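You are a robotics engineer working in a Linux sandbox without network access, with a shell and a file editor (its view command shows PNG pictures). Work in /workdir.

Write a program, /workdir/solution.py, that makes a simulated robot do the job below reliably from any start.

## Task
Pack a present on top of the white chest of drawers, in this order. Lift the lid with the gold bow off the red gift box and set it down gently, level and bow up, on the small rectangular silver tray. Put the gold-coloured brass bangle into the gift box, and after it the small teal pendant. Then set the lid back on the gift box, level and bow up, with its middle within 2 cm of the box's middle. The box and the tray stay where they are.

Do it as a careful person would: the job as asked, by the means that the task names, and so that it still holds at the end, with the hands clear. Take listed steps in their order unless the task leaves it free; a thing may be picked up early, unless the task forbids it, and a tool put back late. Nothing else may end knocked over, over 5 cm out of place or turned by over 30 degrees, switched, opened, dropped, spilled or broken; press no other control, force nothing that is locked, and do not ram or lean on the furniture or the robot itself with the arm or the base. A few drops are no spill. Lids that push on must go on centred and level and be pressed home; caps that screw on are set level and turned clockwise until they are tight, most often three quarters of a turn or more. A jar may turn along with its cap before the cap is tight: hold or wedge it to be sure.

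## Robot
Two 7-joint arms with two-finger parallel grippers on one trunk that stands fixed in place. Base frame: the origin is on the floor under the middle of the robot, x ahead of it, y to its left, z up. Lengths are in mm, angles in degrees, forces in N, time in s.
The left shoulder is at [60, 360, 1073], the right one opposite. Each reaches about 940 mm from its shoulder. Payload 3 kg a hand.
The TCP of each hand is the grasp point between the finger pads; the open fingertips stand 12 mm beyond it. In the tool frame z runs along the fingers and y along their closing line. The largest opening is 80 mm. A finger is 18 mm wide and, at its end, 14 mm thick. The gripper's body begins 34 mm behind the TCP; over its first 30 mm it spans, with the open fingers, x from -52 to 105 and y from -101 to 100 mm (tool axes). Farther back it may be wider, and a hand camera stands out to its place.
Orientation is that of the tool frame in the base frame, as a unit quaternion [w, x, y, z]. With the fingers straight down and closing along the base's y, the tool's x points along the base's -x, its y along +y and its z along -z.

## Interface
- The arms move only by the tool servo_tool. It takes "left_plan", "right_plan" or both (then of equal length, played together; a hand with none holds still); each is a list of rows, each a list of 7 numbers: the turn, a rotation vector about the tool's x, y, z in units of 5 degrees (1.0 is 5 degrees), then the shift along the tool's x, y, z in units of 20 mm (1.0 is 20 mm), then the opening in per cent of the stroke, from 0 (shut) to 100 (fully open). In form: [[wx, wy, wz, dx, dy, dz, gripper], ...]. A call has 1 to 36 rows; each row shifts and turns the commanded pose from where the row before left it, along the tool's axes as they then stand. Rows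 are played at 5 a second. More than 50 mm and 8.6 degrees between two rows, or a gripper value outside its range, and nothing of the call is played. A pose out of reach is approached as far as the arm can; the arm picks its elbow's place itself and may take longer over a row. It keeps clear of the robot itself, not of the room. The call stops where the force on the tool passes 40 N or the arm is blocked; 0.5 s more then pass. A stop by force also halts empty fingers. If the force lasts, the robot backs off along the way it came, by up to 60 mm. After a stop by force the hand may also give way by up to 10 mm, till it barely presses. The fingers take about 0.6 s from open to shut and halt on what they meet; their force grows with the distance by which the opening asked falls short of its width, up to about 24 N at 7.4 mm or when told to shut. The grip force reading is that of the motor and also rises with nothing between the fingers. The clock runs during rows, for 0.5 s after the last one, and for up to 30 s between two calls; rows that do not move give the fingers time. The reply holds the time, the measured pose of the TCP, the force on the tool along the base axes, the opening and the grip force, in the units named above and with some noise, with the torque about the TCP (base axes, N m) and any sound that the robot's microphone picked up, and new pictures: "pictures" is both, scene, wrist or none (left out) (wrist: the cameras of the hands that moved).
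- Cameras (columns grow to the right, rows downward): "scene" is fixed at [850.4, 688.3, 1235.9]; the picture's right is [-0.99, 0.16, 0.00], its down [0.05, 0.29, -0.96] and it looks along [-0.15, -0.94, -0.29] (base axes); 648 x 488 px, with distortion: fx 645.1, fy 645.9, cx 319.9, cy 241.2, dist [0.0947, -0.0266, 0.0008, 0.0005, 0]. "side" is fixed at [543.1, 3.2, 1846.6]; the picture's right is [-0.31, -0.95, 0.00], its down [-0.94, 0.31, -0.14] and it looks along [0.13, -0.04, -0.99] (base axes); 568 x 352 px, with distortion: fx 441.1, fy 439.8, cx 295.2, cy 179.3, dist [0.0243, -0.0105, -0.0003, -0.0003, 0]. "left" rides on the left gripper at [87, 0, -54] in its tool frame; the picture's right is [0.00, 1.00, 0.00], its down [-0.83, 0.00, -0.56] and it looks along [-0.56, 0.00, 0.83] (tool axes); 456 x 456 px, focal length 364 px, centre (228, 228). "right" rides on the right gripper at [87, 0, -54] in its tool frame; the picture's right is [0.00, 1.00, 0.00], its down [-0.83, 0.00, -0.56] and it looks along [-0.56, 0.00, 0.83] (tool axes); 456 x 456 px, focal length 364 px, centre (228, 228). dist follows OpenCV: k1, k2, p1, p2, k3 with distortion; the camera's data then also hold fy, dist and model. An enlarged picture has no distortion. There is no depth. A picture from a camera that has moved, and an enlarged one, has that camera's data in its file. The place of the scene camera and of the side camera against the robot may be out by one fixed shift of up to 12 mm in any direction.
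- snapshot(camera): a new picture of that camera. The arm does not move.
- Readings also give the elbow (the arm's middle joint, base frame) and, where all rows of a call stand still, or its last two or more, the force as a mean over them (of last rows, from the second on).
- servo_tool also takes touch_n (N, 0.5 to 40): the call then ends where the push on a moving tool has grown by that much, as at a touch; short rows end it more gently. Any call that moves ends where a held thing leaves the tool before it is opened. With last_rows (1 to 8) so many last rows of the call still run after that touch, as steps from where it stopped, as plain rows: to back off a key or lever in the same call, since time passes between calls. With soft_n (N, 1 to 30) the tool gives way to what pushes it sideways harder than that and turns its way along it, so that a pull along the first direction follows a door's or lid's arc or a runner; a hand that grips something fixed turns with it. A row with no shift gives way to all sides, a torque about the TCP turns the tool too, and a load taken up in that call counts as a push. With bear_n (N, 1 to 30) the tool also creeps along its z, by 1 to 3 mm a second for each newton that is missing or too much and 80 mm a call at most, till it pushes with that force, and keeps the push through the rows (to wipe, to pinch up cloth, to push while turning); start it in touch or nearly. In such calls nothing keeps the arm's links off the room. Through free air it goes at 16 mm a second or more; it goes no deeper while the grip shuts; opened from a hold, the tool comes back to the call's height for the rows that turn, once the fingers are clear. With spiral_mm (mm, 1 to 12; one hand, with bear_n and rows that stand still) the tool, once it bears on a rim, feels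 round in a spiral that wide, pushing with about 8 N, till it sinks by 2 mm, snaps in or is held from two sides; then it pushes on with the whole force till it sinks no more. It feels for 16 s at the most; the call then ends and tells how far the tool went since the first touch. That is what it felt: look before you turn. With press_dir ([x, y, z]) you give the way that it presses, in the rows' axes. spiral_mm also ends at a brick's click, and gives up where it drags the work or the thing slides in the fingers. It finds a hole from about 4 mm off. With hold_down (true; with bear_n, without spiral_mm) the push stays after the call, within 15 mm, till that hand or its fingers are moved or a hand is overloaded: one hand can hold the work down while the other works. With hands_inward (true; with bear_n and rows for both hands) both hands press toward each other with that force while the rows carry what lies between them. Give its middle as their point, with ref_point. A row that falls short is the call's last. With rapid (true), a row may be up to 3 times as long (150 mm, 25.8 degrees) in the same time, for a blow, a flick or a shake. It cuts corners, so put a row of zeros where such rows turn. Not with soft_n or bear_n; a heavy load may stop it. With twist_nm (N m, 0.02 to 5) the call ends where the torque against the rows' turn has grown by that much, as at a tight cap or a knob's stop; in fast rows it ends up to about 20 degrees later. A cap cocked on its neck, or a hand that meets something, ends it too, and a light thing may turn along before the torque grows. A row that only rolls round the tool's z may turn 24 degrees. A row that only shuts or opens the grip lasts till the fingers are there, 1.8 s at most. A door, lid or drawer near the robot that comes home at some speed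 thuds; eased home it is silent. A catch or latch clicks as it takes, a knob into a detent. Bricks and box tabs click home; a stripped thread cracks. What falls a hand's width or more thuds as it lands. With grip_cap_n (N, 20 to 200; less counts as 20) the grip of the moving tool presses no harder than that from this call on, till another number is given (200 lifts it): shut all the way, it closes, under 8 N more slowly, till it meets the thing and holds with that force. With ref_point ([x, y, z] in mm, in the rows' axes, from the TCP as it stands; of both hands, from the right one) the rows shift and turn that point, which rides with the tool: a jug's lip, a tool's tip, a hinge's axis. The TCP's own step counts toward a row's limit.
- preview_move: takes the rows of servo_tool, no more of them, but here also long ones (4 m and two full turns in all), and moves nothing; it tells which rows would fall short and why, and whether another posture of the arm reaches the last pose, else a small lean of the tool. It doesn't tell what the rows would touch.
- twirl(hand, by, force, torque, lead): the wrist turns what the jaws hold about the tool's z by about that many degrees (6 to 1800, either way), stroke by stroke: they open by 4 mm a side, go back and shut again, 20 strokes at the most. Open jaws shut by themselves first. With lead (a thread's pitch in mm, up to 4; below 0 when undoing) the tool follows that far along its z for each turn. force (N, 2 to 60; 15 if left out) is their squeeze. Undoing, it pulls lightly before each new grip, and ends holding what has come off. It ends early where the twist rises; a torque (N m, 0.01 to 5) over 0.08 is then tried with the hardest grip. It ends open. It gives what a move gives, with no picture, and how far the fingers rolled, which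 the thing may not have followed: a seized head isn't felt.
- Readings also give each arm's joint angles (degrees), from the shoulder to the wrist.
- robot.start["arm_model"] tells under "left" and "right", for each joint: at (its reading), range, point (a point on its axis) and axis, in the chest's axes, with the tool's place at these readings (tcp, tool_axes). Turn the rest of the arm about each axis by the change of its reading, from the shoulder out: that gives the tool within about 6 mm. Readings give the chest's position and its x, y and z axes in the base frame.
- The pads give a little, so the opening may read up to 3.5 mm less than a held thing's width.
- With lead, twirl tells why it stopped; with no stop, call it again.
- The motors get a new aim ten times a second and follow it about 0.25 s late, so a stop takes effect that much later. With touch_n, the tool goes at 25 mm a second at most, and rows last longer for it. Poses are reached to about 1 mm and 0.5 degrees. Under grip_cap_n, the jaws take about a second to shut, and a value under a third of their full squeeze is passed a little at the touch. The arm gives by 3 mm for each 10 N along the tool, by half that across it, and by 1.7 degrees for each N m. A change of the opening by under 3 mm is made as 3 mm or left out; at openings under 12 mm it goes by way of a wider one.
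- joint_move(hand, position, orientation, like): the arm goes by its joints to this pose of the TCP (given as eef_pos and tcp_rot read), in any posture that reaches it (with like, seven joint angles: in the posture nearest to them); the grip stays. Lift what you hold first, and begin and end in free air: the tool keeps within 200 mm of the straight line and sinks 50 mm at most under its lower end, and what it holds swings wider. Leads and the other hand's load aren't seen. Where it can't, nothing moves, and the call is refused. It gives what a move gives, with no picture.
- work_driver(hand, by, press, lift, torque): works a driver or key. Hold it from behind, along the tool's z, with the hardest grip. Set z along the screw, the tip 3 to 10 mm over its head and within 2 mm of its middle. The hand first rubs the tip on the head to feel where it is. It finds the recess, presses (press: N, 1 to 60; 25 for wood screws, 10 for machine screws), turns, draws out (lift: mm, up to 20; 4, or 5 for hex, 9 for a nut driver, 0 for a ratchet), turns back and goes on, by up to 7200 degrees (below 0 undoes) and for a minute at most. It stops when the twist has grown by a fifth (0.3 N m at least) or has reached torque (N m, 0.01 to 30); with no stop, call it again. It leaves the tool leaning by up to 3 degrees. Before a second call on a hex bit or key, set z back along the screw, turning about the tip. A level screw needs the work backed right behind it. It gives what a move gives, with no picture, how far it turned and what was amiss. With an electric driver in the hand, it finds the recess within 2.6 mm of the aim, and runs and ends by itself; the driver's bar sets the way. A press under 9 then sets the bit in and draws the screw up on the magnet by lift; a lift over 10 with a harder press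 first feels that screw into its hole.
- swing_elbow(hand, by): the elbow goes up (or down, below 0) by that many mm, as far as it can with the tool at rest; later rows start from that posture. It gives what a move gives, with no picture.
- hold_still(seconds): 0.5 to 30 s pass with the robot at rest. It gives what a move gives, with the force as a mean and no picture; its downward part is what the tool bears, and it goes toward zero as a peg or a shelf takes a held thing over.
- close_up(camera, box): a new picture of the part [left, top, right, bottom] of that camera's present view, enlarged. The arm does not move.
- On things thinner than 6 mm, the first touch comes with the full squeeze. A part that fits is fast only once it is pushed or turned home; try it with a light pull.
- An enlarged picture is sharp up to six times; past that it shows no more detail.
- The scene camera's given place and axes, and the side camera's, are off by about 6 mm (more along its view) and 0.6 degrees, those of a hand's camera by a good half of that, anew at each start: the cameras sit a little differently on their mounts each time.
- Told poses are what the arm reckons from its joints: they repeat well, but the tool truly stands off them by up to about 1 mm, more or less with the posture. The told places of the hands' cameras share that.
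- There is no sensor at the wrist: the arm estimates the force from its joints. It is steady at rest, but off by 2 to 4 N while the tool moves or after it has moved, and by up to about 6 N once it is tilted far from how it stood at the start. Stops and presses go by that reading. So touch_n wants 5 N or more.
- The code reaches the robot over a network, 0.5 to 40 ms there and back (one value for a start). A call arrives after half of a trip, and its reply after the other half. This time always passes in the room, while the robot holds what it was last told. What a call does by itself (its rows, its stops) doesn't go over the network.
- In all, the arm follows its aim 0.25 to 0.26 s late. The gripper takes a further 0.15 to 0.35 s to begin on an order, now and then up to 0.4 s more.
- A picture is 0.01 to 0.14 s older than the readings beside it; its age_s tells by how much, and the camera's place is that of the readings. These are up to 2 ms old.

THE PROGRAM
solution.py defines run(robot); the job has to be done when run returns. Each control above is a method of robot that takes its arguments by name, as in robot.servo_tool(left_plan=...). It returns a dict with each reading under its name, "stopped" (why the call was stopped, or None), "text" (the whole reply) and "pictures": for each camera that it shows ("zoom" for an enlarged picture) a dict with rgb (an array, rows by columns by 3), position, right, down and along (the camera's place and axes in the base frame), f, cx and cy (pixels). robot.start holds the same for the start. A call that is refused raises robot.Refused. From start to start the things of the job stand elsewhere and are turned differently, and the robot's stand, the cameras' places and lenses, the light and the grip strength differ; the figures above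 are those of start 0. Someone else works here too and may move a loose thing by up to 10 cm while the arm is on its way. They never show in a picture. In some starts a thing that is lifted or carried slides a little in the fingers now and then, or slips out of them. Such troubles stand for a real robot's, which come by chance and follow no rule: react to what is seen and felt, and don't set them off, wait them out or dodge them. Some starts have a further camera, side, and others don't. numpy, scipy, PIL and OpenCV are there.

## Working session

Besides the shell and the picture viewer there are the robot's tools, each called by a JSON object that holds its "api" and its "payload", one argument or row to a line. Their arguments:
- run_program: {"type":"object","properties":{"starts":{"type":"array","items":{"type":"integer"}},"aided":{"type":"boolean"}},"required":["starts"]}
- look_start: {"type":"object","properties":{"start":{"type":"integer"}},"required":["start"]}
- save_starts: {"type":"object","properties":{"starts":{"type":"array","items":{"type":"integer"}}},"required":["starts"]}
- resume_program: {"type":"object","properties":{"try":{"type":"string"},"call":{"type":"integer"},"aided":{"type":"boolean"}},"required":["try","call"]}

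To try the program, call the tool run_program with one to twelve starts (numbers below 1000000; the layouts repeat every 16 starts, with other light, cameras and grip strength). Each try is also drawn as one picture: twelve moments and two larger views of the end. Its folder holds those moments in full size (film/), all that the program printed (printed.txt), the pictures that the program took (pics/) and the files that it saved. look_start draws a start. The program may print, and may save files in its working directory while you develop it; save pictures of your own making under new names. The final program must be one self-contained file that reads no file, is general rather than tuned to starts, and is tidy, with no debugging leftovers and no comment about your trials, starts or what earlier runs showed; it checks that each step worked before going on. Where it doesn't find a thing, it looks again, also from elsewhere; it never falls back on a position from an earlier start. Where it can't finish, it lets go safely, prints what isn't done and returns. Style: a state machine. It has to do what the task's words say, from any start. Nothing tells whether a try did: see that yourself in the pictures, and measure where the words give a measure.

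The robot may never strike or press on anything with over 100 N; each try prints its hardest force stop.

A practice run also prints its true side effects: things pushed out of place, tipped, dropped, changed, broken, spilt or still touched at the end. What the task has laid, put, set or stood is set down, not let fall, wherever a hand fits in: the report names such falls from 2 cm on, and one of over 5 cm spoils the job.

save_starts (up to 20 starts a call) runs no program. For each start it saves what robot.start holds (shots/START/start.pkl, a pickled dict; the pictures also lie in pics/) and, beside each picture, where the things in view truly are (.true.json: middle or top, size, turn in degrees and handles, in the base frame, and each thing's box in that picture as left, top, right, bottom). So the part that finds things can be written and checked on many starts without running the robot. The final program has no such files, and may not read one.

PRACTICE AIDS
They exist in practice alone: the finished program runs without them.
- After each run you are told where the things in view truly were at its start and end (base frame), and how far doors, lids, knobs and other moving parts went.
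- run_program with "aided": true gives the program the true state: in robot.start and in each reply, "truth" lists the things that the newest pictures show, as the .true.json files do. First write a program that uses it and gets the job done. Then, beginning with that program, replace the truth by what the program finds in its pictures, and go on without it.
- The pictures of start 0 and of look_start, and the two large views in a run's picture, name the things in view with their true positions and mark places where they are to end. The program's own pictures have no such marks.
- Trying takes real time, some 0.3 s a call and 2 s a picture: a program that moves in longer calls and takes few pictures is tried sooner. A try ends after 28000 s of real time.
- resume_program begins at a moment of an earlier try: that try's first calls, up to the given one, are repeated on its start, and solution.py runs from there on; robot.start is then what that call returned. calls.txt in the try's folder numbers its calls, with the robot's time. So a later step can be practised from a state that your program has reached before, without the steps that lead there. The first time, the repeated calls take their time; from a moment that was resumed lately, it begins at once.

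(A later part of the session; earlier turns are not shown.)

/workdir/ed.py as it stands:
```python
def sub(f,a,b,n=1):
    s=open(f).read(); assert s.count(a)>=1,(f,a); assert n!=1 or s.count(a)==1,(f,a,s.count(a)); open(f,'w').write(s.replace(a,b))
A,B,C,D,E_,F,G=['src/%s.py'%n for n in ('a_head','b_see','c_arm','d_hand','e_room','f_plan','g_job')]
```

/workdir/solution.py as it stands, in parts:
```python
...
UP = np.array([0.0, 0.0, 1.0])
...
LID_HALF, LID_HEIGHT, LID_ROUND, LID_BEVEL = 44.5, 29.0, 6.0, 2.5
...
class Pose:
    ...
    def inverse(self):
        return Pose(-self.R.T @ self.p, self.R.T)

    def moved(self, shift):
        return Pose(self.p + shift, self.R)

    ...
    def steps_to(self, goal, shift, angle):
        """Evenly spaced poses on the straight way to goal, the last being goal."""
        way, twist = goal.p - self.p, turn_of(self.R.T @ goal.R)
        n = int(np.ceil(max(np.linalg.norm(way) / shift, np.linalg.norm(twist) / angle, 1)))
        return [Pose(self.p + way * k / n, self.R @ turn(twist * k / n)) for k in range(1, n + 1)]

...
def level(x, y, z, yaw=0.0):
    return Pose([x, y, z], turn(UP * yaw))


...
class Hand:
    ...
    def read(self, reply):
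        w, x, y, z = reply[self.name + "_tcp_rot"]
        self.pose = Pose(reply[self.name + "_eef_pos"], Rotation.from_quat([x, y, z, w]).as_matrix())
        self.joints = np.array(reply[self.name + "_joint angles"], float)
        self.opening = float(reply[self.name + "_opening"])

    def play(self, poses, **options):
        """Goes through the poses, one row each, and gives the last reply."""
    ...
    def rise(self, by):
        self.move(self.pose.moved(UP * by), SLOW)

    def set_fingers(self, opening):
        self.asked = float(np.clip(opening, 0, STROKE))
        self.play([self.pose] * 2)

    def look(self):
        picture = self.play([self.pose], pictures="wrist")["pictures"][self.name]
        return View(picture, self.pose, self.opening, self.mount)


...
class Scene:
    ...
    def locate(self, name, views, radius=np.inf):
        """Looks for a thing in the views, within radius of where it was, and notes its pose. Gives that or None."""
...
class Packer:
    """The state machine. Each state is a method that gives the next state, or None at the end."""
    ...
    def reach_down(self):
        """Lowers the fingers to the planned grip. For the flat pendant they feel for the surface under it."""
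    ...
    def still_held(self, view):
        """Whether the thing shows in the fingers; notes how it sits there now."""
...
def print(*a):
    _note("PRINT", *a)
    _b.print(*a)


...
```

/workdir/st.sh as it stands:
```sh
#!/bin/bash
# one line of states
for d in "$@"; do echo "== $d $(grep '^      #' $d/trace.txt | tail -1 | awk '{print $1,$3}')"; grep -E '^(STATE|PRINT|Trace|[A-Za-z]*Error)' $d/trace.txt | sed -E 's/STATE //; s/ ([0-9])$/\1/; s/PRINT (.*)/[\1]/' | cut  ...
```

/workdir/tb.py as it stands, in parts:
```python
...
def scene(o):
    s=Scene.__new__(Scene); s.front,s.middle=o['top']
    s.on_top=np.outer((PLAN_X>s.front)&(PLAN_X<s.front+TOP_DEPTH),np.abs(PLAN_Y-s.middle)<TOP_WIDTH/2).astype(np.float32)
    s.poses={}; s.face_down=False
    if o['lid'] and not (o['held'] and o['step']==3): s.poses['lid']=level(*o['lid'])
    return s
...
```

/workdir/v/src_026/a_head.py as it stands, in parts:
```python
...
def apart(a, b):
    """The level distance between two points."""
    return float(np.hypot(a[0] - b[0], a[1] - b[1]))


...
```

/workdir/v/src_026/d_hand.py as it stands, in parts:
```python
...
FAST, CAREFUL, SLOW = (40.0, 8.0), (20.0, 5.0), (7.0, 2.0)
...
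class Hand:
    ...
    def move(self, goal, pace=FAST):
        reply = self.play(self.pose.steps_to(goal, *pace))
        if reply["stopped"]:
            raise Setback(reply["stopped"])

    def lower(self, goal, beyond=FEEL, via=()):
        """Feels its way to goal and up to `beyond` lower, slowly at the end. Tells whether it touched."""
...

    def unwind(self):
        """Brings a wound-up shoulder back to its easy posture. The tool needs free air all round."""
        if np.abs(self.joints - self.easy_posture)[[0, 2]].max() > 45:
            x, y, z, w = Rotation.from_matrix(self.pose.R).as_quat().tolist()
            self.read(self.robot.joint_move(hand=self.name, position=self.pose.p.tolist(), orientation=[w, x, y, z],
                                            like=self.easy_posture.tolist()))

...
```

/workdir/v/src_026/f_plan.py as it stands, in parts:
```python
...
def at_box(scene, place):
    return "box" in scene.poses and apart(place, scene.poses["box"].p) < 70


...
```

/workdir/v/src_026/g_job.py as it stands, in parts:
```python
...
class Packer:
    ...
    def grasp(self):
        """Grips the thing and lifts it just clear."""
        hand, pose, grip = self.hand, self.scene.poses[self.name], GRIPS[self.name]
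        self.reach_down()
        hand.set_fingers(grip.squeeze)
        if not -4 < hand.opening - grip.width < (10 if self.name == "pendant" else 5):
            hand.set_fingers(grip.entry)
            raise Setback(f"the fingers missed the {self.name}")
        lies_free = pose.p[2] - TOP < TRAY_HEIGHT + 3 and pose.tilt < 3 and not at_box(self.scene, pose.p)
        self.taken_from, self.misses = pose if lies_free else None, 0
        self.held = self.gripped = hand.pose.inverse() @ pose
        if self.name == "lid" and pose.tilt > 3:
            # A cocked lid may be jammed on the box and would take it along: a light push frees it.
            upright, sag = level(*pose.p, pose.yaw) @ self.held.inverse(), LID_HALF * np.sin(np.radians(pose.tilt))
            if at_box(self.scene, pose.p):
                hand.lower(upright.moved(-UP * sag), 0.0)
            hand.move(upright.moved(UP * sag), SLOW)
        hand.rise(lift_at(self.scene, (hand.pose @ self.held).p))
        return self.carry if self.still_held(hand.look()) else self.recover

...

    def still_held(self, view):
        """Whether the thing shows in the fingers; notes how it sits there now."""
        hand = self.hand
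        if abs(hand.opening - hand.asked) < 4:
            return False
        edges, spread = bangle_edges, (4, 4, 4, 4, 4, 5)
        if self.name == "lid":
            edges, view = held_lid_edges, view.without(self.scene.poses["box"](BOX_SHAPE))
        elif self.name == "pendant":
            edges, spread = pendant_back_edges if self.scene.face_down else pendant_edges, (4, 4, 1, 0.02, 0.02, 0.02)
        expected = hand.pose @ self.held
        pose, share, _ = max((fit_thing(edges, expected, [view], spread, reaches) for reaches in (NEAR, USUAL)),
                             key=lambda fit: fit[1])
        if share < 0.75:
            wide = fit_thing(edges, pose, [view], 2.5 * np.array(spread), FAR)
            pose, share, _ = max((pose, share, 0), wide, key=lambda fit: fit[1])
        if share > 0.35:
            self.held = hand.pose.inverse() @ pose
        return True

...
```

```bash
cd /workdir && ./st.sh runs/027_start139 | cut -c1-2500; cut -c1-200 runs/027_start139/trace.txt | sed -n 30,150p; cat /tmp/tall.txt
```

```text
== runs/027_start139 #633 t=1125
survey0 choose0 approach0 grasp0 carry0 [Setback: stopped in row 1 (left hand): the held thing left the tool; the commanded pose is now the measured o recover0 [Lost the lid] search0 OK0 choose0 approach1 grasp1 carry1 set_aside1 survey1 OK1 choose1 approach2 grasp2 carry2 [Setback: stopped in row 6 (left hand): the held thing left the tool; the commanded pose is now the measured o recover2 [Lost the pendant] search2 choose2 approach2 grasp2 carry2 set_aside2 survey2 choose2 approach2 grasp2 carry2 set_aside2 survey2 choose2 approach2 grasp2 carry2 set_aside2 survey2 choose2 approach2 grasp2 carry2 set_aside2 survey2 choose2 approach2 grasp2 carry2 set_aside2 survey2 choose2 approach2 grasp2 carry2 set_aside2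 survey2 choose2 approach2 grasp2 carry2 set_aside2 survey2 choose2 approach2 grasp2 carry2 set_aside2 survey2 choose2 approach2 grasp2 carry2 set_aside2 survey2 choose2 approach2 grasp2 carry2 set_aside2 survey2 choose2 approach2 grasp2 carry2 set_aside2 survey2 choose2 approach2 grasp2 carry2 set_aside2 survey2 choose2 give_up2 [Not done: the pendant into the box; the lid onto the box] 
      #22 l t=48 n=14 [754.2, -25.0, 970.1] op 38.2 F[-3, -1, 4] q[27, 41, 6, 80, -26, 42, -130] 
      #23 l t=48 n=1 [754.7, -25.0, 969.8] op 38.2 F[-1, -1, 1] q[27, 41, 5, 80, -26, 41, -130] PIC 
    locate lid -> [800.5, -23.3, 866.0] yaw 0.1 tilt 0.0   nfit 2 [800.6, -23.4, 865.8] yaw 0.1 tilt 0.4 0.78 1.00 | [800.5, -23.3, 865.9] yaw 0.1 tilt 0.0 0.78 1.00
      #24 l t=50 n=2 [798.9, -23.4, 970.5] op 38.2 F[-2, -1, -1] q[26, 50, 6, 65, -25, 47, -134] 
      #25 l t=50 n=1 [798.9, -23.6, 958.0] op 38.2 F[0, -1, 0] q[25, 50, 6, 66, -25, 45, -133] 
      #26 l t=51 n=1 [798.7, -23.5, 957.9] op 38.2 F[0, -2, 0] q[25, 50, 6, 66, -25, 45, -133] PIC 
    locate lid -> [800.4, -23.5, 866.0] yaw 0.2 tilt 0.0   nfit 2 [800.4, -23.5, 865.6] yaw 0.2 tilt 0.6 0.80 0.77 | [800.4, -23.5, 865.9] yaw 0.2 tilt 0.0 0.79 0.76
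STATE grasp 0
      #27 l t=52 n=1 [798.6, -23.7, 957.9] op 38.2 F[0, 0, -1] q[26, 50, 6, 65, -25, 45, -133] 
      #28 l t=57 n=23 [799.0, -23.0, 915.6] op 38.2 F[0, 1, 3] q[26, 54, 5, 66, -26, 42, -132] 
      #29 l t=58 n=2 [799.0, -23.1, 915.6] op 15.5 F[0, 1, 3] q[26, 54, 5, 66, -26, 42, -132] 
      #30 l t=60 n=6 [798.4, -22.6, 957.7] op 14.8 F[-1, 0, 0] q[25, 50, 6, 65, -25, 46, -133] 
      #31 l t=60 n=1 [798.4, -22.8, 957.6] op 14.8 F[-1, 0, 0] q[25, 50, 6, 65, -25, 46, -133] PIC 
    still_held True held [-20.5   0.4  62.9]   nfit 3 [807.1, -27.4, 904.0] yaw 4.3 tilt 2.5 0.43 0.59 | [806.1, -22.7, 891.9] yaw 4.1 tilt 0.8 1.00 0.57
STATE carry 0
      #32 l t=62 n=1 [798.2, -22.8, 969.5] op 0.0 F[-1, -1, 0] q[25, 50, 6, 65, -25, 47, -134] STOP stopped in row 1 (left hand): the held thing left the tool; the commanded pose is now the measured o
PRINT Setback: stopped in row 1 (left hand): the held thing left the tool; the commanded pose is now the measured one
STATE recover 0
      #33 l t=62 n=1 [798.2, -22.9, 969.8] op 0.0 F[0, -2, 0] q[25, 50, 6, 65, -25, 47, -134] PIC 
    still_held False held [-20.5   0.4  62.9]   nfit 0 
PRINT Lost the lid
      #34 l t=64 n=2 [798.2, -22.9, 969.8] op 38.2 F[0, -2, 0] q[25, 50, 6, 65, -25, 47, -134] 
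      #35 l t=64 n=1 [798.2, -22.9, 969.8] op 38.2 F[0, -2, 0] q[25, 50, 6, 65, -25, 47, -134] 
STATE search 0
      #36 l t=66 n=4 [770.7, -5.0, 969.8] op 38.2 F[-1, 0, 0] q[10, 41, 20, 87, -25, 26, -165] 
      #37 l t=67 n=2 [770.9, -4.6, 969.5] op 79.9 F[-1, 1, 0] q[10, 41, 20, 87, -25, 26, -165] 
      #38 l t=68 n=1 [770.9, -4.6, 969.4] op 79.9 F[-1, 1, 0] q[10, 41, 20, 87, -25, 26, -165] PIC 
    locate lid -> [801.0, -23.8, 880.9] yaw 1.7 tilt 12.8   nfit 2 [801.0, -23.8, 880.9] yaw 1.7 tilt 12.8 0.79 1.00 | [798.5, -26.6, 866.0] yaw 1.8 tilt 0.0 0.25 1.00
STATE choose 0
    plan lid left score 26 lean 22 head 5
STATE approach 0
      #39 l t=70 n=2 [770.9, -4.6, 969.4] op 38.2 F[-1, 1, 0] q[10, 41, 20, 87, -25, 26, -165] 
      #40 l t=73 n=5 [764.7, -27.0, 985.9] op 38.2 F[-1, -1, -1] q[25, 44, 8, 72, -25, 49, -130] 
      #41 l t=74 n=1 [764.7, -27.1, 985.9] op 38.2 F[-1, -1, -1] q[25, 44, 8, 72, -25, 49, -130] PIC 
    locate lid -> [801.0, -22.7, 880.8] yaw 1.8 tilt 12.7   nfit 2 [801.0, -22.7, 880.8] yaw 1.8 tilt 12.7 0.78 1.00 | [797.5, -25.5, 866.0] yaw 1.8 tilt 0.0 0.23 1.00
      #42 l t=75 n=2 [809.0, -23.5, 969.4] op 38.2 F[0, 0, 0] q[25, 55, 8, 55, -24, 55, -135] 
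      #43 l t=76 n=1 [809.5, -22.0, 958.0] op 38.2 F[0, 1, 1] q[25, 55, 8, 56, -24, 53, -134] 
      #44 l t=77 n=1 [809.2, -22.1, 956.7] op 38.2 F[-1, 0, 1] q[25, 55, 8, 56, -24, 53, -134] PIC 
    locate lid -> [800.9, -23.9, 881.5] yaw 2.5 tilt 14.6   nfit 2 [800.9, -23.9, 881.5] yaw 2.5 tilt 14.6 0.81 0.62 | [801.0, -26.5, 866.0] yaw 1.8 tilt 0.0 0.28 0.74
STATE grasp 0
      #45 l t=78 n=3 [810.5, -20.6, 956.7] op 38.2 F[-2, 0, 0] q[23, 55, 10, 58, -22, 51, -135] 
      #46 l t=82 n=16 [810.3, -20.5, 930.2] op 38.2 F[-2, -1, -1] q[23, 57, 10, 58, -22, 49, -135] 
      #47 l t=83 n=2 [810.2, -20.4, 930.5] op 17.3 F[-3, 0, 0] q[23, 57, 10, 58, -22, 49, -135] 
      #48 l t=84 n=13 [806.9, -21.9, 929.1] op 17.3 F[-2, -2, 3] q[24, 54, 7, 62, -25, 44, -131] STOP stopped in row 4 (left hand): the force on the tool changed by as much as was asked; the commanded
      #49 l t=86 n=6 [799.0, -23.7, 943.6] op 17.3 F[-2, -1, 0] q[30, 49, -1, 73, -35, 34, -120] 
      #50 l t=87 n=3 [798.5, -24.6, 962.7] op 17.3 F[-1, -1, 1] q[30, 47, 0, 72, -34, 36, -121] 
      #51 l t=88 n=1 [798.5, -24.6, 962.7] op 17.3 F[-1, -1, 1] q[30, 47, 0, 72, -34, 36, -121] PIC 
    still_held True held [-27.4  -2.4  41.4]   nfit 2 [799.3, -22.0, 913.1] yaw -0.1 tilt 3.6 1.00 0.46 | [799.3, -22.0, 913.1] yaw -0.1 tilt 3.6 1.00 0.46
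STATE carry 0
      #52 l t=91 n=8 [783.4, 130.6, 962.8] op 17.3 F[-1, -2, -1] q[-8, 36, 26, 102, -28, 11, -165] 
      #53 l t=91 n=1 [783.6, 131.3, 958.6] op 17.3 F[-3, -3, 2] q[-7, 36, 25, 102, -28, 11, -165] 
      #54 l t=92 n=1 [783.6, 131.5, 958.5] op 17.3 F[-2, -3, 2] q[-7, 36, 25, 102, -28, 11, -165] PIC 
    still_held True held [-27.3  -2.5  41.1]   nfit 2 [785.3, 130.6, 909.1] yaw -27.2 tilt 0.5 1.00 0.52 | [785.3, 130.6, 909.1] yaw -27.2 tilt 0.5 1.00 0.52
STATE set_down 0
      #55 l t=94 n=5 [872.2, 97.9, 957.6] op 17.3 F[-1, -1, 0] q[-1, 54, 26, 72, -27, 24, -170] 
      #56 l t=95 n=1 [873.2, 96.4, 938.2] op 17.3 F[0, 0, 0] q[-1, 55, 25, 72, -28, 22, -169] 
      #57 l t=96 n=1 [873.1, 96.5, 938.3] op 17.3 F[0, 0, 0] q[-1, 55, 25, 72, -28, 22, -169] PIC 
    still_held True held [-27.2  -2.4  41.3]   nfit 2 [874.9, 94.7, 888.8] yaw -26.7 tilt 0.7 0.98 0.52 | [875.0, 94.7, 888.8] yaw -26.7 tilt 0.7 0.98 0.52
      #58 l t=96 n=1 [872.8, 97.2, 938.2] op 17.3 F[-2, -1, -1] q[-1, 55, 25, 72, -28, 22, -169] 
      #59 l t=100 n=26 [871.7, 97.3, 919.1] op 17.3 F[0, 0, 2] q[0, 57, 25, 71, -28, 21, -169] STOP stopped in row 16 (left hand): the force on the tool changed by as much as was asked; the commanded 
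      #60 l t=102 n=2 [871.8, 97.3, 919.1] op 38.2 F[0, 0, 2] q[0, 57, 25, 71, -28, 21, -169] 
      #61 l t=103 n=3 [871.6, 97.1, 939.0] op 38.2 F[-3, 1, 0] q[-1, 55, 26, 72, -28, 23, -169] 
STATE check 0
      #62 l t=104 n=1 [871.6, 97.1, 944.2] op 38.2 F[-2, -1, 1] q[-1, 55, 26, 72, -28, 23, -169] 
      #63 l t=104 n=2 [829.4, 112.8, 942.9] op 38.2 F[0, 0, 1] q[-4, 46, 25, 88, -30, 16, -165] 
      #64 l t=105 n=1 [829.4, 113.3, 943.3] op 38.2 F[0, -1, 1] q[-4, 46, 25, 88, -30, 16, -166] PIC 
    locate lid -> [873.0, 96.0, 869.0] yaw -27.3 tilt 0.0   nfit 2 [873.0, 95.9, 869.2] yaw -27.4 tilt 0.4 0.73 0.97 | [873.0, 96.0, 869.1] yaw -27.3 tilt 0.0 0.73 0.96
STATE choose 0
    plan bangle right score 25 lean 25 head 0
STATE approach 1
      #65 l t=108 n=1 [829.3, 113.3, 959.1] op 38.2 F[0, -2, 2] q[-5, 45, 26, 88, -29, 18, -166] 
      #66 l t=109 n=7 [639.5, 259.8, 1089.5] op 38.2 F[-3, -2, 2] q[-17, -6, 26, 136, -11, 15, -160] 
      #67 l t=111 n=6 [559.4, 450.0, 1151.8] op 38.2 F[-1, -2, 0] q[-8, -24, -3, 144, 11, 26, -199] 
      #68 r t=113 n=2 [559.5, -449.5, 1150.2] op 11.9 F[0, -4, 1] q[14, -26, -24, 145, -10, 25, -184] 
      #69 r t=116 n=9 [763.7, -222.8, 969.5] op 11.9 F[0, -2, 2] q[23, 27, -13, 107, 0, 23, -167] 
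      #70 r t=116 n=1 [763.8, -224.1, 966.6] op 11.9 F[0, -2, 2] q[23, 27, -13, 107, 1, 22, -168] 
      #71 r t=117 n=3 [843.6, -222.4, 966.6] op 11.9 F[1, -3, 0] q[18, 40, -9, 84, 2, 32, -170] 
      #72 r t=118 n=1 [844.4, -224.7, 934.8] op 11.9 F[0, -1, 0] q[19, 43, -11, 85, 4, 29, -171] 
      #73 r t=119 n=1 [844.2, -224.6, 934.7] op 11.9 F[0, -1, 0] q[19, 43, -11, 85, 4, 29, -171] PIC 
    locate bangle -> [891.2, -223.2, 860.0] yaw 0.1 tilt 0.0   nfit 2 [891.3, -223.2, 860.0] yaw -0.2 tilt 1.8 0.83 1.00 | [891.2, -223.2, 859.8] yaw -1.3 tilt 0.0 0.86 1.00
      #74 r t=120 n=2 [888.4, -222.6, 924.5] op 11.9 F[0, -2, 3] q[16, 53, -9, 68, 4, 35, -171] 
      #75 r t=121 n=1 [890.5, -223.3, 900.2] op 11.9 F[0, -1, 1] q[16, 56, -9, 67, 4, 33, -170] 
      #76 r t=121 n=1 [889.8, -222.9, 898.7] op 11.9 F[1, -2, 2] q[16, 56, -9, 67, 4, 33, -170] PIC 
    locate bangle -> [891.2, -223.3, 860.0] yaw 0.1 tilt 0.0   nfit 2 [891.0, -223.3, 858.8] yaw 0.9 tilt 0.2 0.94 0.69 | [891.2, -223.3, 859.0] yaw 0.4 tilt 0.0 0.94 0.69
STATE grasp 1
      #77 r t=122 n=1 [888.9, -223.6, 898.8] op 11.9 F[0, 0, 2] q[16, 55, -9, 68, 4, 33, -170] 
      #78 r t=125 n=13 [889.9, -223.4, 880.1] op 11.9 F[0, -3, 3] q[15, 57, -8, 67, 4, 32, -170] 
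      #79 r t=131 n=2 [889.8, -223.5, 880.0] op 32.4 F[0, -3, 3] q[15, 57, -8, 68, 4, 31, -170] 
      #80 r t=132 n=3 [889.6, -223.6, 900.1] op 32.4 F[0, 0, -1] q[15, 55, -8, 68, 3, 32, -170] 
      #81 r t=133 n=1 [889.6, -223.6, 900.1] op 32.4 F[0, 0, -1] q[15, 55, -8, 68, 3, 32, -170] PIC 
    still_held True held [-8.7  0.  19.5]   nfit 2 [890.1, -223.6, 878.7] yaw 1.4 tilt 0.6 0.93 0.47 | [890.1, -223.6, 878.7] yaw 1.7 tilt 0.7 0.92 0.48
STATE carry 1
      #82 r t=134 n=2 [889.4, -223.4, 928.6] op 32.4 F[0, -3, 0] q[15, 52, -8, 68, 3, 35, -170] 
      #83 r t=138 n=13 [722.3, -44.4, 930.2] op 32.4 F[0, 0, 1] q[34, 33, -10, 104, -2, 19, -165] 
      #84 r t=140 n=1 [721.8, -43.9, 930.6] op 32.4 F[-1, -1, 0] q[34, 32, -10, 104, -2, 19, -164] PIC 
    still_held True held [-8.8  0.  19.7]   nfit 2 [722.5, -43.7, 909.1] yaw 15.6 tilt 0.4 0.93 0.48 | [722.5, -43.7, 909.1] yaw 17.1 tilt 0.3 0.92 0.48
    locate box -> None   nfit 2 [800.4, -23.5, 860.0] yaw 0.2 tilt 0.0 0.00 0.72 | [800.4, -23.5, 860.0] yaw 0.2 tilt 0.0 0.00 0.72
STATE set_aside 1
      #85 r t=144 n=13 [890.7, -222.5, 930.5] op 32.4 F[0, -3, 1] q[16, 53, -10, 68, 4, 34, -169] 
      #86 r t=145 n=1 [890.2, -223.9, 929.1] op 32.4 F[1, -1, 1] q[17, 52, -10, 69, 4, 34, -169] 
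      #87 r t=153 n=36 [890.9, -224.0, 880.2] op 32.4 F[0, -1, 2] q[16, 57, -9, 68, 3, 30, -168] STOP stopped in row 36 (right hand): the force on the tool changed by as much as was asked; the command
      #88 r t=155 n=2 [891.4, -223.7, 880.2] op 12.2 F[1, -1, 1] q[16, 57, -9, 67, 3, 30, -168] 
      #89 r t=156 n=3 [891.2, -224.0, 900.3] op 12.2 F[1, -2, 2] q[16, 55, -9, 68, 3, 32, -168] 
STATE survey 1
      #90 r t=156 n=1 [890.3, -224.5, 931.5] op 12.2 F[0, -2, 0] q[16, 52, -9, 69, 2, 34, -168] 
      #91 r t=158 n=2 [811.6, -224.0, 932.6] op 12.2 F[0, 1, 1] q[20, 37, -11, 96, 1, 22, -166] 
      #92 r t=159 n=1 [811.3, -224.0, 970.1] op 12.2 F[0, -2, 2] q[20, 34, -11, 95, 0, 26, -166] 
      #93 r t=162 n=6 [640.5, -260.3, 1089.7] op 12.2 F[0, -2, 2] q[26, -5, -17, 135, -22, 17, -152] 
      #94 r t=163 n=6 [559.6, -449.8, 1150.0] op 12.2 F[0, -1, 2] q[25, -29, -35, 144, -21, 27, -176] 
      #95 l t=165 n=2 [559.8, 449.7, 1151.7] op 79.6 F[-2, 0, -1] q[-8, -24, -3, 144, 11, 26, -199] 
      #96 l t=166 n=4 [649.8, 450.4, 1244.9] op 79.6 F[-2, -2, 1] q[-4, -14, -4, 126, 13, 24, -198] 
      #97 l t=167 n=1 [649.7, 450.2, 1244.6] op 79.6 F[-1, -1, 0] q[-4, -14, -4, 126, 13, 24, -198] PIC 
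      #98 l t=169 n=5 [650.2, 259.8, 1245.7] op 79.6 F[-2, -1, 2] q[-10, -15, 19, 126, -7, 24, -165] 
      #99 l t=169 n=1 [650.2, 259.8, 1245.8] op 79.6 F[-2, -1, 2] q[-10, -15, 19, 126, -6, 23, -165] PIC 
      #100 l t=171 n=5 [649.3, 69.6, 1245.9] op 79.6 F[-2, -1, 1] q[-10, -3, 38, 110, -33, 35, -130] 
      #101 l t=172 n=1 [649.1, 70.1, 1244.4] op 79.6 F[0, 0, 2] q[-10, -3, 38, 111, -32, 35, -131] PIC 
      #102 l t=174 n=11 [561.6, 449.6, 1149.4] op 79.6 F[-1, -1, 0] q[-2, -24, -8, 144, 7, 25, -197] 
      #103 r t=176 n=2 [560.1, -449.5, 1149.7] op 79.6 F[1, -3, 2] q[25, -29, -35, 144, -21, 27, -176] 
      #104 r t=178 n=4 [649.4, -450.8, 1244.9] op 79.6 F[0, -2, 3] q[34, -19, -41, 126, -13, 24, -181] 
      #105 r t=179 n=1 [649.4, -450.7, 1244.8] op 79.6 F[0, -2, 3] q[34, -19, -41, 126, -13, 24, -181] PIC 
      #106 r t=180 n=5 [649.8, -260.7, 1244.3] op 79.6 F[0, -4, 2] q[30, -14, -19, 125, -27, 26, -150] 
runs/023_start111 123 bangle carry 3 (850.5, -73.2, 864.0, 24.7) none None
runs/023_start116 107 lid approach 3 (669.7, 14.7, 869.0, -27.7) none None
runs/023_start116 115 bangle carry 3 (799.4, 12.1, 864.0, 17.0) none None
runs/023_start119 102 lid approach 3 (677.6, -77.8, 869.0, 20.9) none None
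runs/024_start121 175 bangle carry 3 (751.0, 29.4, 864.0, -6.3) none None
runs/024_start127 126 bangle carry 3 (847.3, -67.4, 864.0, 10.1) none None
runs/024_start129 145 bangle check 1 (910.7, -75.4, 867.3, 14.7) WRONG (array([910.5, -75.6, 864. ]), 0, False)
runs/024_start129 172 bangle check 2 (911.8, -77.1, 864.0, 14.7) WRONG (array([911.9, -76.6, 867. ]), 7, False)
runs/024_start131 166 lid approach 3 (752.0, 63.9, 869.0, -147.6) none None
runs/024_start132 108 lid approach 3 (672.3, 13.8, 869.0, -27.8) none None
('bangle', 'approach', 'ok') 79
('bangle', 'carry', 'none') 4
('bangle', 'carry', 'ok') 46
('bangle', 'check', 'WRONG') 2
('bangle', 'check', 'ok') 67
('bangle', 'search', 'ok') 3
('bangle', 'survey', 'ok') 11
('lid', 'approach', 'none') 4
('lid', 'approach', 'ok') 100
('lid', 'check', 'ok') 47
('lid', 'search', 'ok') 1
('lid', 'survey', 'ok') 12
('pendant', 'approach', 'ok') 56
('pendant', 'carry', 'ok') 27
('pendant', 'check', 'ok') 46
('pendant', 'search', 'ok') 5
('pendant', 'survey', 'ok') 12
```

View /workdir/runs/027_start139/film.png

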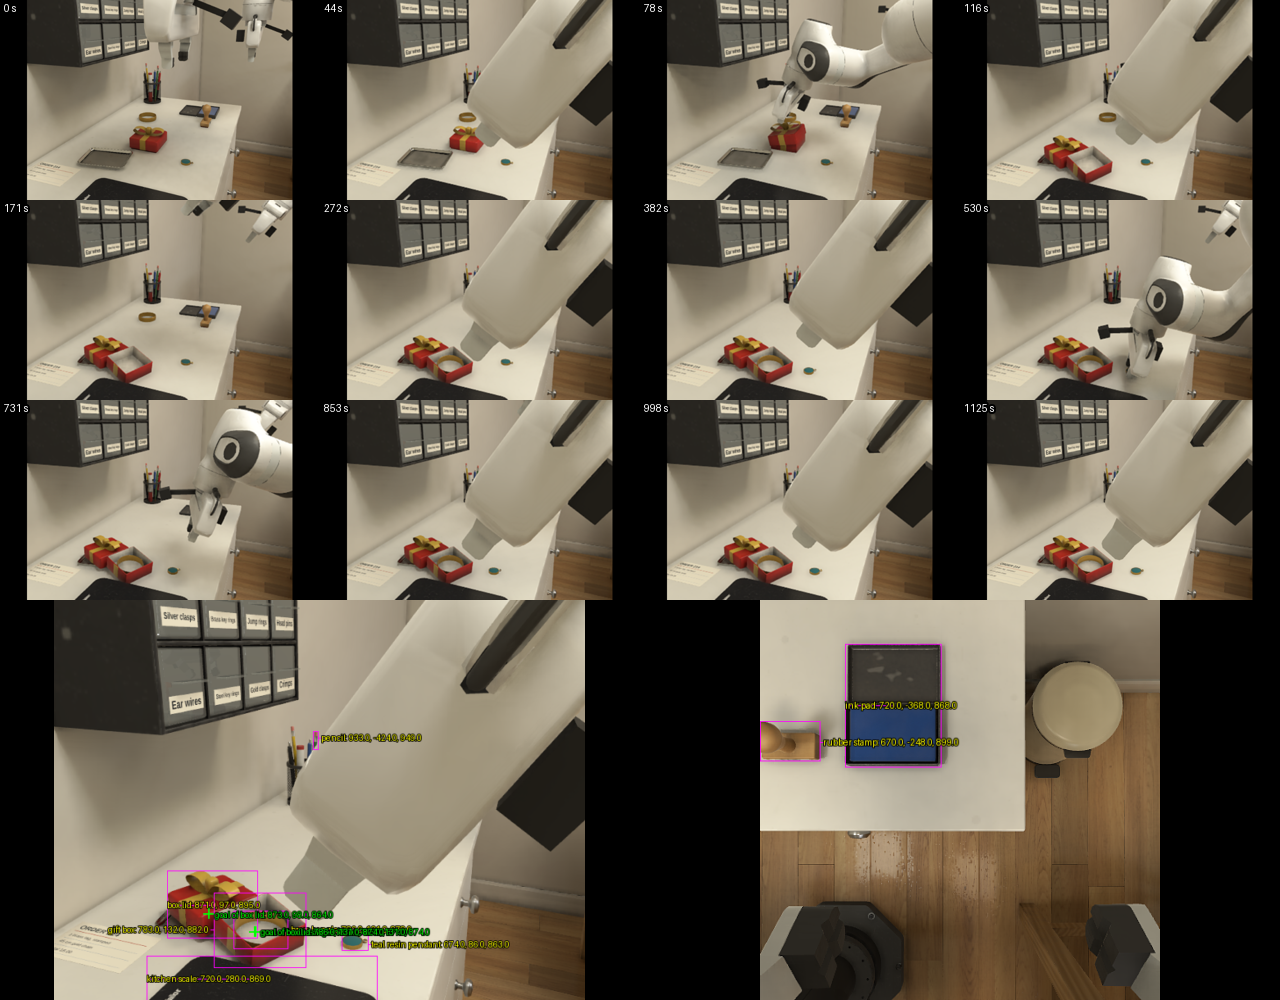

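```bash
cd /workdir && sed -n 25,60p runs/027_start139/calls.txt | cut -c1-160; cat rec_nest.py; cat build.sh; grep -l "tilt 1[0-9]\.[0-9]   nfit" runs/0[12]*/trace.txt | head -20; grep -h "locate lid -> .* tilt \(1[0-9]\|[4-9]\|2[0-9]\)\.[0-9]   nfit" runs/0[12]*/trace.txt | cut -c1-70
```

```text
25 50.2 s servo_tool
26 50.9 s servo_tool
27 51.6 s servo_tool
28 56.8 s servo_tool
29 58.1 s servo_tool
30 59.8 s servo_tool
31 60.5 s servo_tool
32 61.7 s servo_tool
33 62.4 s servo_tool
34 63.7 s servo_tool
35 64.4 s servo_tool
36 65.9 s servo_tool
37 67.4 s servo_tool
38 68.1 s servo_tool
39 70.2 s servo_tool
40 72.6 s servo_tool
41 74.0 s servo_tool
42 75.2 s servo_tool
43 76.0 s servo_tool
44 76.8 s servo_tool
45 77.9 s servo_tool
46 81.6 s servo_tool
47 83.1 s servo_tool
48 84.4 s servo_tool
49 86.1 s servo_tool
50 87.2 s servo_tool
51 87.9 s servo_tool
52 90.6 s servo_tool
53 91.3 s servo_tool
54 92.0 s servo_tool
55 93.9 s servo_tool
56 94.8 s servo_tool
57 95.5 s servo_tool
58 96.4 s servo_tool
59 100.2 s servo_tool
60 101.5 s servo_tool


def _nest_test(self):
    state = self.unfold
    while state != self.carry:
        state = state()
    self.step = 3
    hand = self.hand
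    err = np.zeros(3)
    pl = Packer.placement
    def placement(s):
        p = pl(s)
        return p._replace(tool=p.tool.moved(err))
    Packer.placement = placement
    Packer.let_go = lambda s: None
    for e in ((0, 0), (2.5, 0), (-2.5, 0), (0, 2.5), (0, -2.5), (2.3, 2.3), (-2.3, -2.3), (2.3, -2.3), (-2.3, 2.3)):
        err[:2] = turn(UP * self.scene.poses["box"].yaw)[:2, :2] @ e
        self.misses, self.tries = 1, 5
        r = self.carry()
        if r == self.carry:
            r = self.carry()
        if r != self.set_down:
            print("odd", r); return
        try:
            r = self.set_down(); r = r.__name__
        except Setback as why:
            r = str(why)
        print(e, r, "lid z %.1f" % (hand.pose @ self.held).p[2], "box", self.scene.poses["box"], "held", self.held.p.round(1))
        hand.rise(CARRY_HEIGHT - (hand.pose @ self.held).p[2])


Packer.run = _nest_test
#!/bin/bash
cd /workdir
if [ "$1" = final ]; then cat src/*.py > solution.py; else cat src/*.py rec.py > solution.py; fi
python3 -m py_compile solution.py && wc -l solution.py
runs/013_start43/trace.txt
runs/014_start52/trace.txt
runs/015_start52/trace.txt
runs/016_start52/trace.txt
runs/027_start139/trace.txt
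    locate lid -> [729.4, 72.7, 865.4] yaw 18.3 tilt 5.6   nfit 4 [729
    locate lid -> [729.4, 72.5, 865.3] yaw 18.3 tilt 5.3   nfit 2 [729
    locate lid -> [729.3, 72.7, 865.1] yaw 18.4 tilt 5.1   nfit 2 [729
    locate lid -> [729.4, 72.8, 864.3] yaw 18.2 tilt 5.2   nfit 2 [729
    locate lid -> [842.9, -76.7, 877.8] yaw -1.1 tilt 22.0   nfit 4 [8
    locate lid -> [842.5, -77.4, 878.6] yaw -1.3 tilt 22.0   nfit 2 [8
    locate lid -> [843.0, -77.2, 878.1] yaw -1.2 tilt 21.5   nfit 2 [8
    locate lid -> [796.5, 36.0, 880.9] yaw 1.8 tilt 16.8   nfit 4 [796
    locate lid -> [796.7, 36.2, 881.3] yaw 1.8 tilt 16.9   nfit 2 [796
    locate lid -> [796.7, 37.1, 881.0] yaw 1.9 tilt 12.9   nfit 2 [796
    locate lid -> [802.4, 13.1, 879.8] yaw 2.4 tilt 13.6   nfit 2 [802
    locate lid -> [801.6, 12.9, 880.6] yaw 1.8 tilt 13.8   nfit 2 [801
    locate lid -> [801.9, 12.5, 880.2] yaw 1.9 tilt 13.8   nfit 2 [801
    locate lid -> [671.8, 11.3, 868.8] yaw 32.0 tilt 7.3   nfit 2 [671
    locate lid -> [801.4, 12.8, 881.2] yaw 2.0 tilt 13.3   nfit 2 [801
    locate lid -> [801.6, 12.5, 880.2] yaw 1.8 tilt 13.8   nfit 2 [801
    locate lid -> [802.0, 12.5, 880.2] yaw 1.8 tilt 13.8   nfit 2 [802
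    locate lid -> [800.5, 13.0, 882.8] yaw 1.8 tilt 12.2   nfit 2 [800
    locate lid -> [801.3, 12.4, 880.2] yaw 1.6 tilt 13.8   nfit 2 [801
    locate lid -> [801.8, 12.5, 880.2] yaw 1.8 tilt 13.7   nfit 2 [801
    locate lid -> [686.4, 114.9, 868.8] yaw 30.6 tilt 7.1   nfit 2 [68
    locate lid -> [800.2, 13.4, 868.4] yaw 0.2 tilt 4.5   nfit 2 [800.
    locate lid -> [779.1, 5.1, 853.9] yaw 20.3 tilt 6.5   nfit 2 [779.
    locate lid -> [832.2, -77.3, 869.3] yaw -0.5 tilt 7.1   nfit 2 [83
    locate lid -> [756.0, 62.9, 870.0] yaw 29.0 tilt 6.1   nfit 2 [756
    locate lid -> [730.3, 167.5, 870.5] yaw 33.9 tilt 6.9   nfit 2 [73
    locate lid -> [677.1, 55.1, 869.9] yaw 33.3 tilt 8.0   nfit 2 [677
    locate lid -> [677.5, 55.0, 871.7] yaw 33.2 tilt 7.2   nfit 2 [677
    locate lid -> [648.0, 75.3, 873.3] yaw 23.5 tilt 6.1   nfit 2 [648
    locate lid -> [647.8, 76.2, 872.7] yaw 23.4 tilt 8.6   nfit 2 [647
    locate lid -> [752.9, 62.5, 870.4] yaw 122.3 tilt 9.7   nfit 2 [75
    locate lid -> [750.9, 30.7, 871.0] yaw 0.4 tilt 6.2   nfit 4 [750.
    locate lid -> [801.0, -23.8, 880.9] yaw 1.7 tilt 12.8   nfit 2 [80
    locate lid -> [801.0, -22.7, 880.8] yaw 1.8 tilt 12.7   nfit 2 [80
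    locate lid -> [800.9, -23.9, 881.5] yaw 2.5 tilt 14.6   nfit 2 [80
```

```bash
cd /workdir && cat > rec_jam.py <<'EOF'


def _jam_test(self):
    state = self.unfold
    while state != self.grasp:
        state = state()
    hand, pose = self.hand, self.scene.poses["lid"]
    print("lid", pose)
    self.reach_down()
    hand.set_fingers(0)
    self.held = hand.pose.inverse() @ pose
    sag = LID_HALF * np.sin(np.radians(pose.tilt))
    upright = level(*pose.p, pose.yaw) @ self.held.inverse()
    goal = upright.moved(-UP * sag)
    for force in (6, 10, 14, 18, 22, 26, 30):
        r = hand.play(hand.pose.steps_to(goal, 0.8, 1.0), touch_n=force)
        print(force, r["stopped"] and r["stopped"][:20], hand.pose @ self.held, r[hand.name + "_ft_force"], hand.opening)
        self.still_held(hand.look())
        print("   seen", hand.pose @ self.held)
        if not r["stopped"]:
            break
    hand.set_fingers(38)
    hand.rise(40)
    print(self.scene.locate("lid", [hand.look()]))


Packer.run = _jam_test
EOF
./build.sh && cat rec_jam.py >> solution.py
```

```text
1749 solution.py
```

{"api": "resume_program", "payload": {
  "try": "runs/027_start139",
  "call": 35
}}

```text
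start 139: the program crashed; ended at 104 s after 20 calls; force stops 0; side effects: none; picture: runs/028_start139/film.png
truly, at the start (base frame, mm): box lid middle [799.0, -23.0, 892.0], turned -180.0 degrees; silver tray top [873.0, 98.0, 864.0], turned -171.0 degrees; brass bangle middle [890.0, -223.0, 868.0], turned 72.0 degrees; gift box middle [799.0, -23.0, 876.0], turned -180.0 degrees; teal resin pendant middle [662.0, 37.0, 863.0], turned 101.0 degrees; rubber stamp middle [670.0, -248.0, 899.0], turned -90.0 degrees; kitchen scale tare button middle [634.0, 225.0, 879.0], slid to -0.0 (shut 0.0, open 2.0); ink pad middle [720.0, -368.0, 868.0], turned -90.0 degrees; kitchen scale middle [720.0, 280.0, 869.0], turned -90.0 degrees; bottom left small parts cabinet drawer middle [965.0, 96.0, 1160.0], slid to 0.0 (shut 0.0, open 125.0); middle left small parts cabinet drawer middle [965.0, 96.0, 1257.0], slid to 0.0 (shut 0.0, open 125.0); bottom second small parts cabinet drawer middle [965.0, -1.0, 1160.0], slid to 0.0 (shut 0.0, open 125.0); middle second small parts cabinet drawer middle [965.0, -1.0, 1257.0], slid to 0.0 (shut 0.0, open 125.0); silver display tray middle [873.0, 98.0, 864.0], turned -171.0 degrees; top left small parts cabinet drawer middle [965.0, 96.0, 1354.0], slid to 0.0 (shut 0.0, open 125.0); black key ring middle [966.0, -1.0, 1328.0], turned 180.0 degrees
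truly, at the end (base frame, mm): box lid middle [805.0, -23.0, 906.0], turned -178.0 degrees; silver tray top [873.0, 98.0, 864.0], turned -171.0 degrees; brass bangle middle [890.0, -223.0, 868.0], turned 72.0 degrees; gift box middle [800.0, -23.0, 876.0], turned -178.0 degrees; teal resin pendant middle [662.0, 37.0, 863.0], turned 101.0 degrees; silver display tray middle [873.0, 98.0, 864.0], turned -171.0 degrees; top chest drawer middle [741.0, -50.0, 730.0], slid to 0.0 (shut 0.0, open 373.0); rubber stamp middle [670.0, -248.0, 899.0], turned -90.0 degrees; bottom second small parts cabinet drawer middle [965.0, -1.0, 1160.0], slid to 0.0 (shut 0.0, open 125.0); bottom third small parts cabinet drawer middle [965.0, -98.0, 1160.0], slid to 0.0 (shut 0.0, open 125.0); bottom left small parts cabinet drawer middle [965.0, 96.0, 1160.0], slid to 0.0 (shut 0.0, open 125.0); kitchen scale middle [720.0, 280.0, 869.0], turned -90.0 degrees; ink pad middle [720.0, -368.0, 868.0], turned -90.0 degrees; bottom right small parts cabinet drawer middle [965.0, -196.0, 1160.0], slid to 0.0 (shut 0.0, open 125.0); order card middle [970.0, 200.0, 860.0], turned -180.0 degrees; middle second small parts cabinet drawer middle [965.0, -1.0, 1257.0], slid to 0.0 (shut 0.0, open 125.0)
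truly, parts that move: kitchen scale tare button slides from 0 (shut) to 2 (open) mm: -0 at the start, -0 to -0 on the way, -0 at the end; bottom left small parts cabinet drawer slides from 0 (shut) to 125 (open) mm: 0 at the start, 0 to 0 on the way, 0 at the end; middle left small parts cabinet drawer slides from 0 (shut) to 125 (open) mm: 0 at the start, 0 to 0 on the way, 0 at the end; bottom second small parts cabinet drawer slides from 0 (shut) to 125 (open) mm: 0 at the start, 0 to 0 on the way, 0 at the end; middle second small parts cabinet drawer slides from 0 (shut) to 125 (open) mm: 0 at the start, 0 to 0 on the way, 0 at the end; top left small parts cabinet drawer slides from 0 (shut) to 125 (open) mm: 0 at the start, 0 to 0 on the way, 0 at the end; bottom right small parts cabinet drawer slides from 0 (shut) to 125 (open) mm: 0 at the start, 0 to 0 on the way, 0 at the end; middle right small parts cabinet drawer slides from 0 (shut) to 125 (open) mm: 0 at the start, 0 to 0 on the way, 0 at the end
Traceback (most recent call last):
  File "solution.py", line 1744, in run
    p.run()
    ~~~~~^^
  File "solution.py", line 1755, in _jam_test
    state = state()
  File "solution.py", line 1690, in g
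    r = f(self, *a, **k)
  File "solution.py", line 1343, in approach
    self.travel(tool.moved(UP * (lift_at(self.scene, before.p) if self.plan.shift is None else HOOK_LIFT)))
    ~~~~~~~~~~~^^^^^^^^^^^^^^^^^^^^^^^^^^^^^^^^^^^^^^^^^^^^^^^^^^^^^^^^^^^^^^^^^^^^^^^^^^^^^^^^^^^^^^^^^^^^
  File "solution.py", line 1537, in travel
    raise Setback("no clear way")
<run_path>.Setback: no clear way
```

```bash
cd /workdir && python3 - <<'EOF'
s=open('rec_jam.py').read()
s=s.replace("        state = state()\n","        try:\n            state = state()\n        except Setback as why:\n            print(why)\n            state = self.recover\n")
open('rec_jam.py','w').write(s)
EOF
./build.sh && cat rec_jam.py >> solution.py; grep -v "^      #" runs/028_start139/trace.txt | cut -c1-150 | head -20
```

```text
1749 solution.py
resumed ['stopped', 'text', 'time_s', 'left_eef_pos', 'left_tcp_rot', 'left_ft_force', 'left_mean force', 'left_torque', 'left_opening', 'left_grasp_f
STATE survey 0
    locate lid -> [801.1, -23.1, 877.0] yaw 1.2 tilt 9.2   nfit 2 [801.1, -23.1, 877.0] yaw 1.2 tilt 9.2 0.73 1.00 | [807.6, -23.1, 860.2] yaw 1.6 til
    locate tray -> [874.0, 96.0, 860.0] yaw 8.0 tilt 0.0   nfit 0 
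    locate bangle -> [891.0, -223.9, 860.0] yaw -0.0 tilt 0.0   nfit 2 [891.7, -223.9, 858.2] yaw -1.6 tilt 0.5 0.77 1.00 | [891.0, -223.9, 859.7] yaw
    locate pendant -> [668.2, 37.2, 860.0] yaw -169.5 tilt 0.0   nfit 2 [667.9, 36.9, 858.6] yaw 0.3 tilt 0.0 0.80 1.00 | [668.2, 37.2, 859.9] yaw 0.5
STATE choose 0
    plan lid left score 28 lean 25 head 5
STATE approach 0
    locate lid -> [801.0, -22.4, 880.8] yaw 1.8 tilt 12.9   nfit 2 [801.0, -22.4, 880.8] yaw 1.8 tilt 12.9 0.78 1.00 | [798.8, -19.6, 866.0] yaw 1.7 t
Traceback (most recent call last):
  File "solution.py", line 1744, in run
    p.run()
    ~~~~~^^
  File "solution.py", line 1755, in _jam_test
    state = state()
  File "solution.py", line 1690, in g
    r = f(self, *a, **k)
  File "solution.py", line 1343, in approach
    self.travel(tool.moved(UP * (lift_at(self.scene, before.p) if self.plan.shift is None else HOOK_LIFT)))
```

{"api": "resume_program", "payload": {
  "try": "runs/027_start139",
  "call": 35
}}

```text
start 139: the program ran to its end; ended at 130 s after 38 calls; force stops 0; side effects: none; picture: runs/029_start139/film.png
truly, at the start (base frame, mm): box lid middle [799.0, -23.0, 892.0], turned -180.0 degrees; silver tray top [873.0, 98.0, 864.0], turned -171.0 degrees; brass bangle middle [890.0, -223.0, 868.0], turned 72.0 degrees; gift box middle [799.0, -23.0, 876.0], turned -180.0 degrees; teal resin pendant middle [662.0, 37.0, 863.0], turned 101.0 degrees; rubber stamp middle [670.0, -248.0, 899.0], turned -90.0 degrees; kitchen scale tare button middle [634.0, 225.0, 879.0], slid to -0.0 (shut 0.0, open 2.0); ink pad middle [720.0, -368.0, 868.0], turned -90.0 degrees; kitchen scale middle [720.0, 280.0, 869.0], turned -90.0 degrees; bottom left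 small parts cabinet drawer middle [965.0, 96.0, 1160.0], slid to 0.0 (shut 0.0, open 125.0); middle left small parts cabinet drawer middle [965.0, 96.0, 1257.0], slid to 0.0 (shut 0.0, open 125.0); bottom second small parts cabinet drawer middle [965.0, -1.0, 1160.0], slid to 0.0 (shut 0.0, open 125.0); middle second small parts cabinet drawer middle [965.0, -1.0, 1257.0], slid to 0.0 (shut 0.0, open 125.0); silver display tray middle [873.0, 98.0, 864.0], turned -171.0 degrees; top left small parts cabinet drawer middle [965.0, 96.0, 1354.0], slid to 0.0 (shut 0.0, open 125.0); black key ring middle [966.0, -1.0, 1328.0], turned 180.0 degrees
truly, at the end (base frame, mm): box lid middle [797.0, -22.0, 892.0], turned 179.0 degrees; silver tray top [873.0, 98.0, 864.0], turned -171.0 degrees; brass bangle middle [890.0, -223.0, 868.0], turned 72.0 degrees; gift box middle [797.0, -21.0, 876.0], turned 179.0 degrees; teal resin pendant middle [662.0, 37.0, 863.0], turned 101.0 degrees; silver display tray middle [873.0, 98.0, 864.0], turned -171.0 degrees; top chest drawer middle [741.0, -50.0, 730.0], slid to 0.0 (shut 0.0, open 373.0); bottom second small parts cabinet drawer middle [965.0, -1.0, 1160.0], slid to 0.0 (shut 0.0, open 125.0); rubber stamp middle [670.0, -248.0, 899.0], turned -90.0 degrees; bottom third small parts cabinet drawer middle [965.0, -98.0, 1160.0], slid to 0.0 (shut 0.0, open 125.0); bottom left small parts cabinet drawer middle [965.0, 96.0, 1160.0], slid to 0.0 (shut 0.0, open 125.0); order card middle [970.0, 200.0, 860.0], turned -180.0 degrees; bottom right small parts cabinet drawer middle [965.0, -196.0, 1160.0], slid to 0.0 (shut 0.0, open 125.0); kitchen scale middle [720.0, 280.0, 869.0], turned -90.0 degrees; ink pad middle [720.0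, -368.0, 868.0], turned -90.0 degrees; middle second small parts cabinet drawer middle [965.0, -1.0, 1257.0], slid to 0.0 (shut 0.0, open 125.0)
truly, parts that move: kitchen scale tare button slides from 0 (shut) to 2 (open) mm: -0 at the start, -0 to -0 on the way, -0 at the end; bottom left small parts cabinet drawer slides from 0 (shut) to 125 (open) mm: 0 at the start, 0 to 0 on the way, 0 at the end; middle left small parts cabinet drawer slides from 0 (shut) to 125 (open) mm: 0 at the start, 0 to 0 on the way, 0 at the end; bottom second small parts cabinet drawer slides from 0 (shut) to 125 (open) mm: 0 at the start, 0 to 0 on the way, 0 at the end; middle second small parts cabinet drawer slides from 0 (shut) to 125 (open) mm: 0 at the start, 0 to 0 on the way, 0 at the end; top left small parts cabinet drawer slides from 0 (shut) to 125 (open) mm: 0 at the start, 0 to 0 on the way, 0 at the end; top chest drawer slides from 0 (shut) to 373 (open) mm: 0 at the start, 0 to 0 on the way, 0 at the end; bottom third small parts cabinet drawer slides from 0 (shut) to 125 (open) mm: 0 at the start, 0 to 0 on the way, 0 at the end
no clear way
lid [801.2, -22.8, 880.9] yaw 2.1 tilt 13.3
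6 None [801.2, -21.7, 869.7] yaw 2.2 tilt 0.2 [-0.5, -1.7, 1.6] 17.3
   seen [799.1, -21.1, 870.5] yaw -0.7 tilt 2.5
[798.8, -22.2, 866.0] yaw -0.8 tilt 0.0
```

```bash
cd /workdir && cat > e1.py <<'EOF'
from ed import *
sub(G,'''            # A cocked lid may be jammed on the box and would take it along: a light push frees it.
            upright, sag = level(*pose.p, pose.yaw) @ self.held.inverse(), LID_HALF * np.sin(np.radians(pose.tilt))
            if at_box(self.scene, pose.p):
                hand.lower(upright.moved(-UP * sag), 0.0)
            hand.move(upright.moved(UP * sag), SLOW)
''','''            self.level_lid(pose)
''')
sub(G,'''    def still_held(self, view):''','''    def level_lid(self, pose):
        """Turns a cocked lid level. Over the box it may be jammed and would take the box along: a push frees it."""
        upright, sag = level(*pose.p, pose.yaw) @ self.held.inverse(), LID_HALF * np.sin(np.radians(pose.tilt))
        if apart(pose.p, self.scene.poses["box"].p) < 15:
            self.hand.press(upright.moved(-UP * sag))
        self.hand.move(upright.moved(UP * sag), SLOW)

    def still_held(self, view):''')
sub(D,'''    def unwind(self):''','''    def press(self, goal):
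        """Pushes slowly and firmly toward goal."""
        self.play(self.pose.steps_to(goal, 0.8, 1.0), touch_n=20.0)

    def unwind(self):''')
EOF
python3 e1.py && ./build.sh
```

```text
1756 solution.py
```

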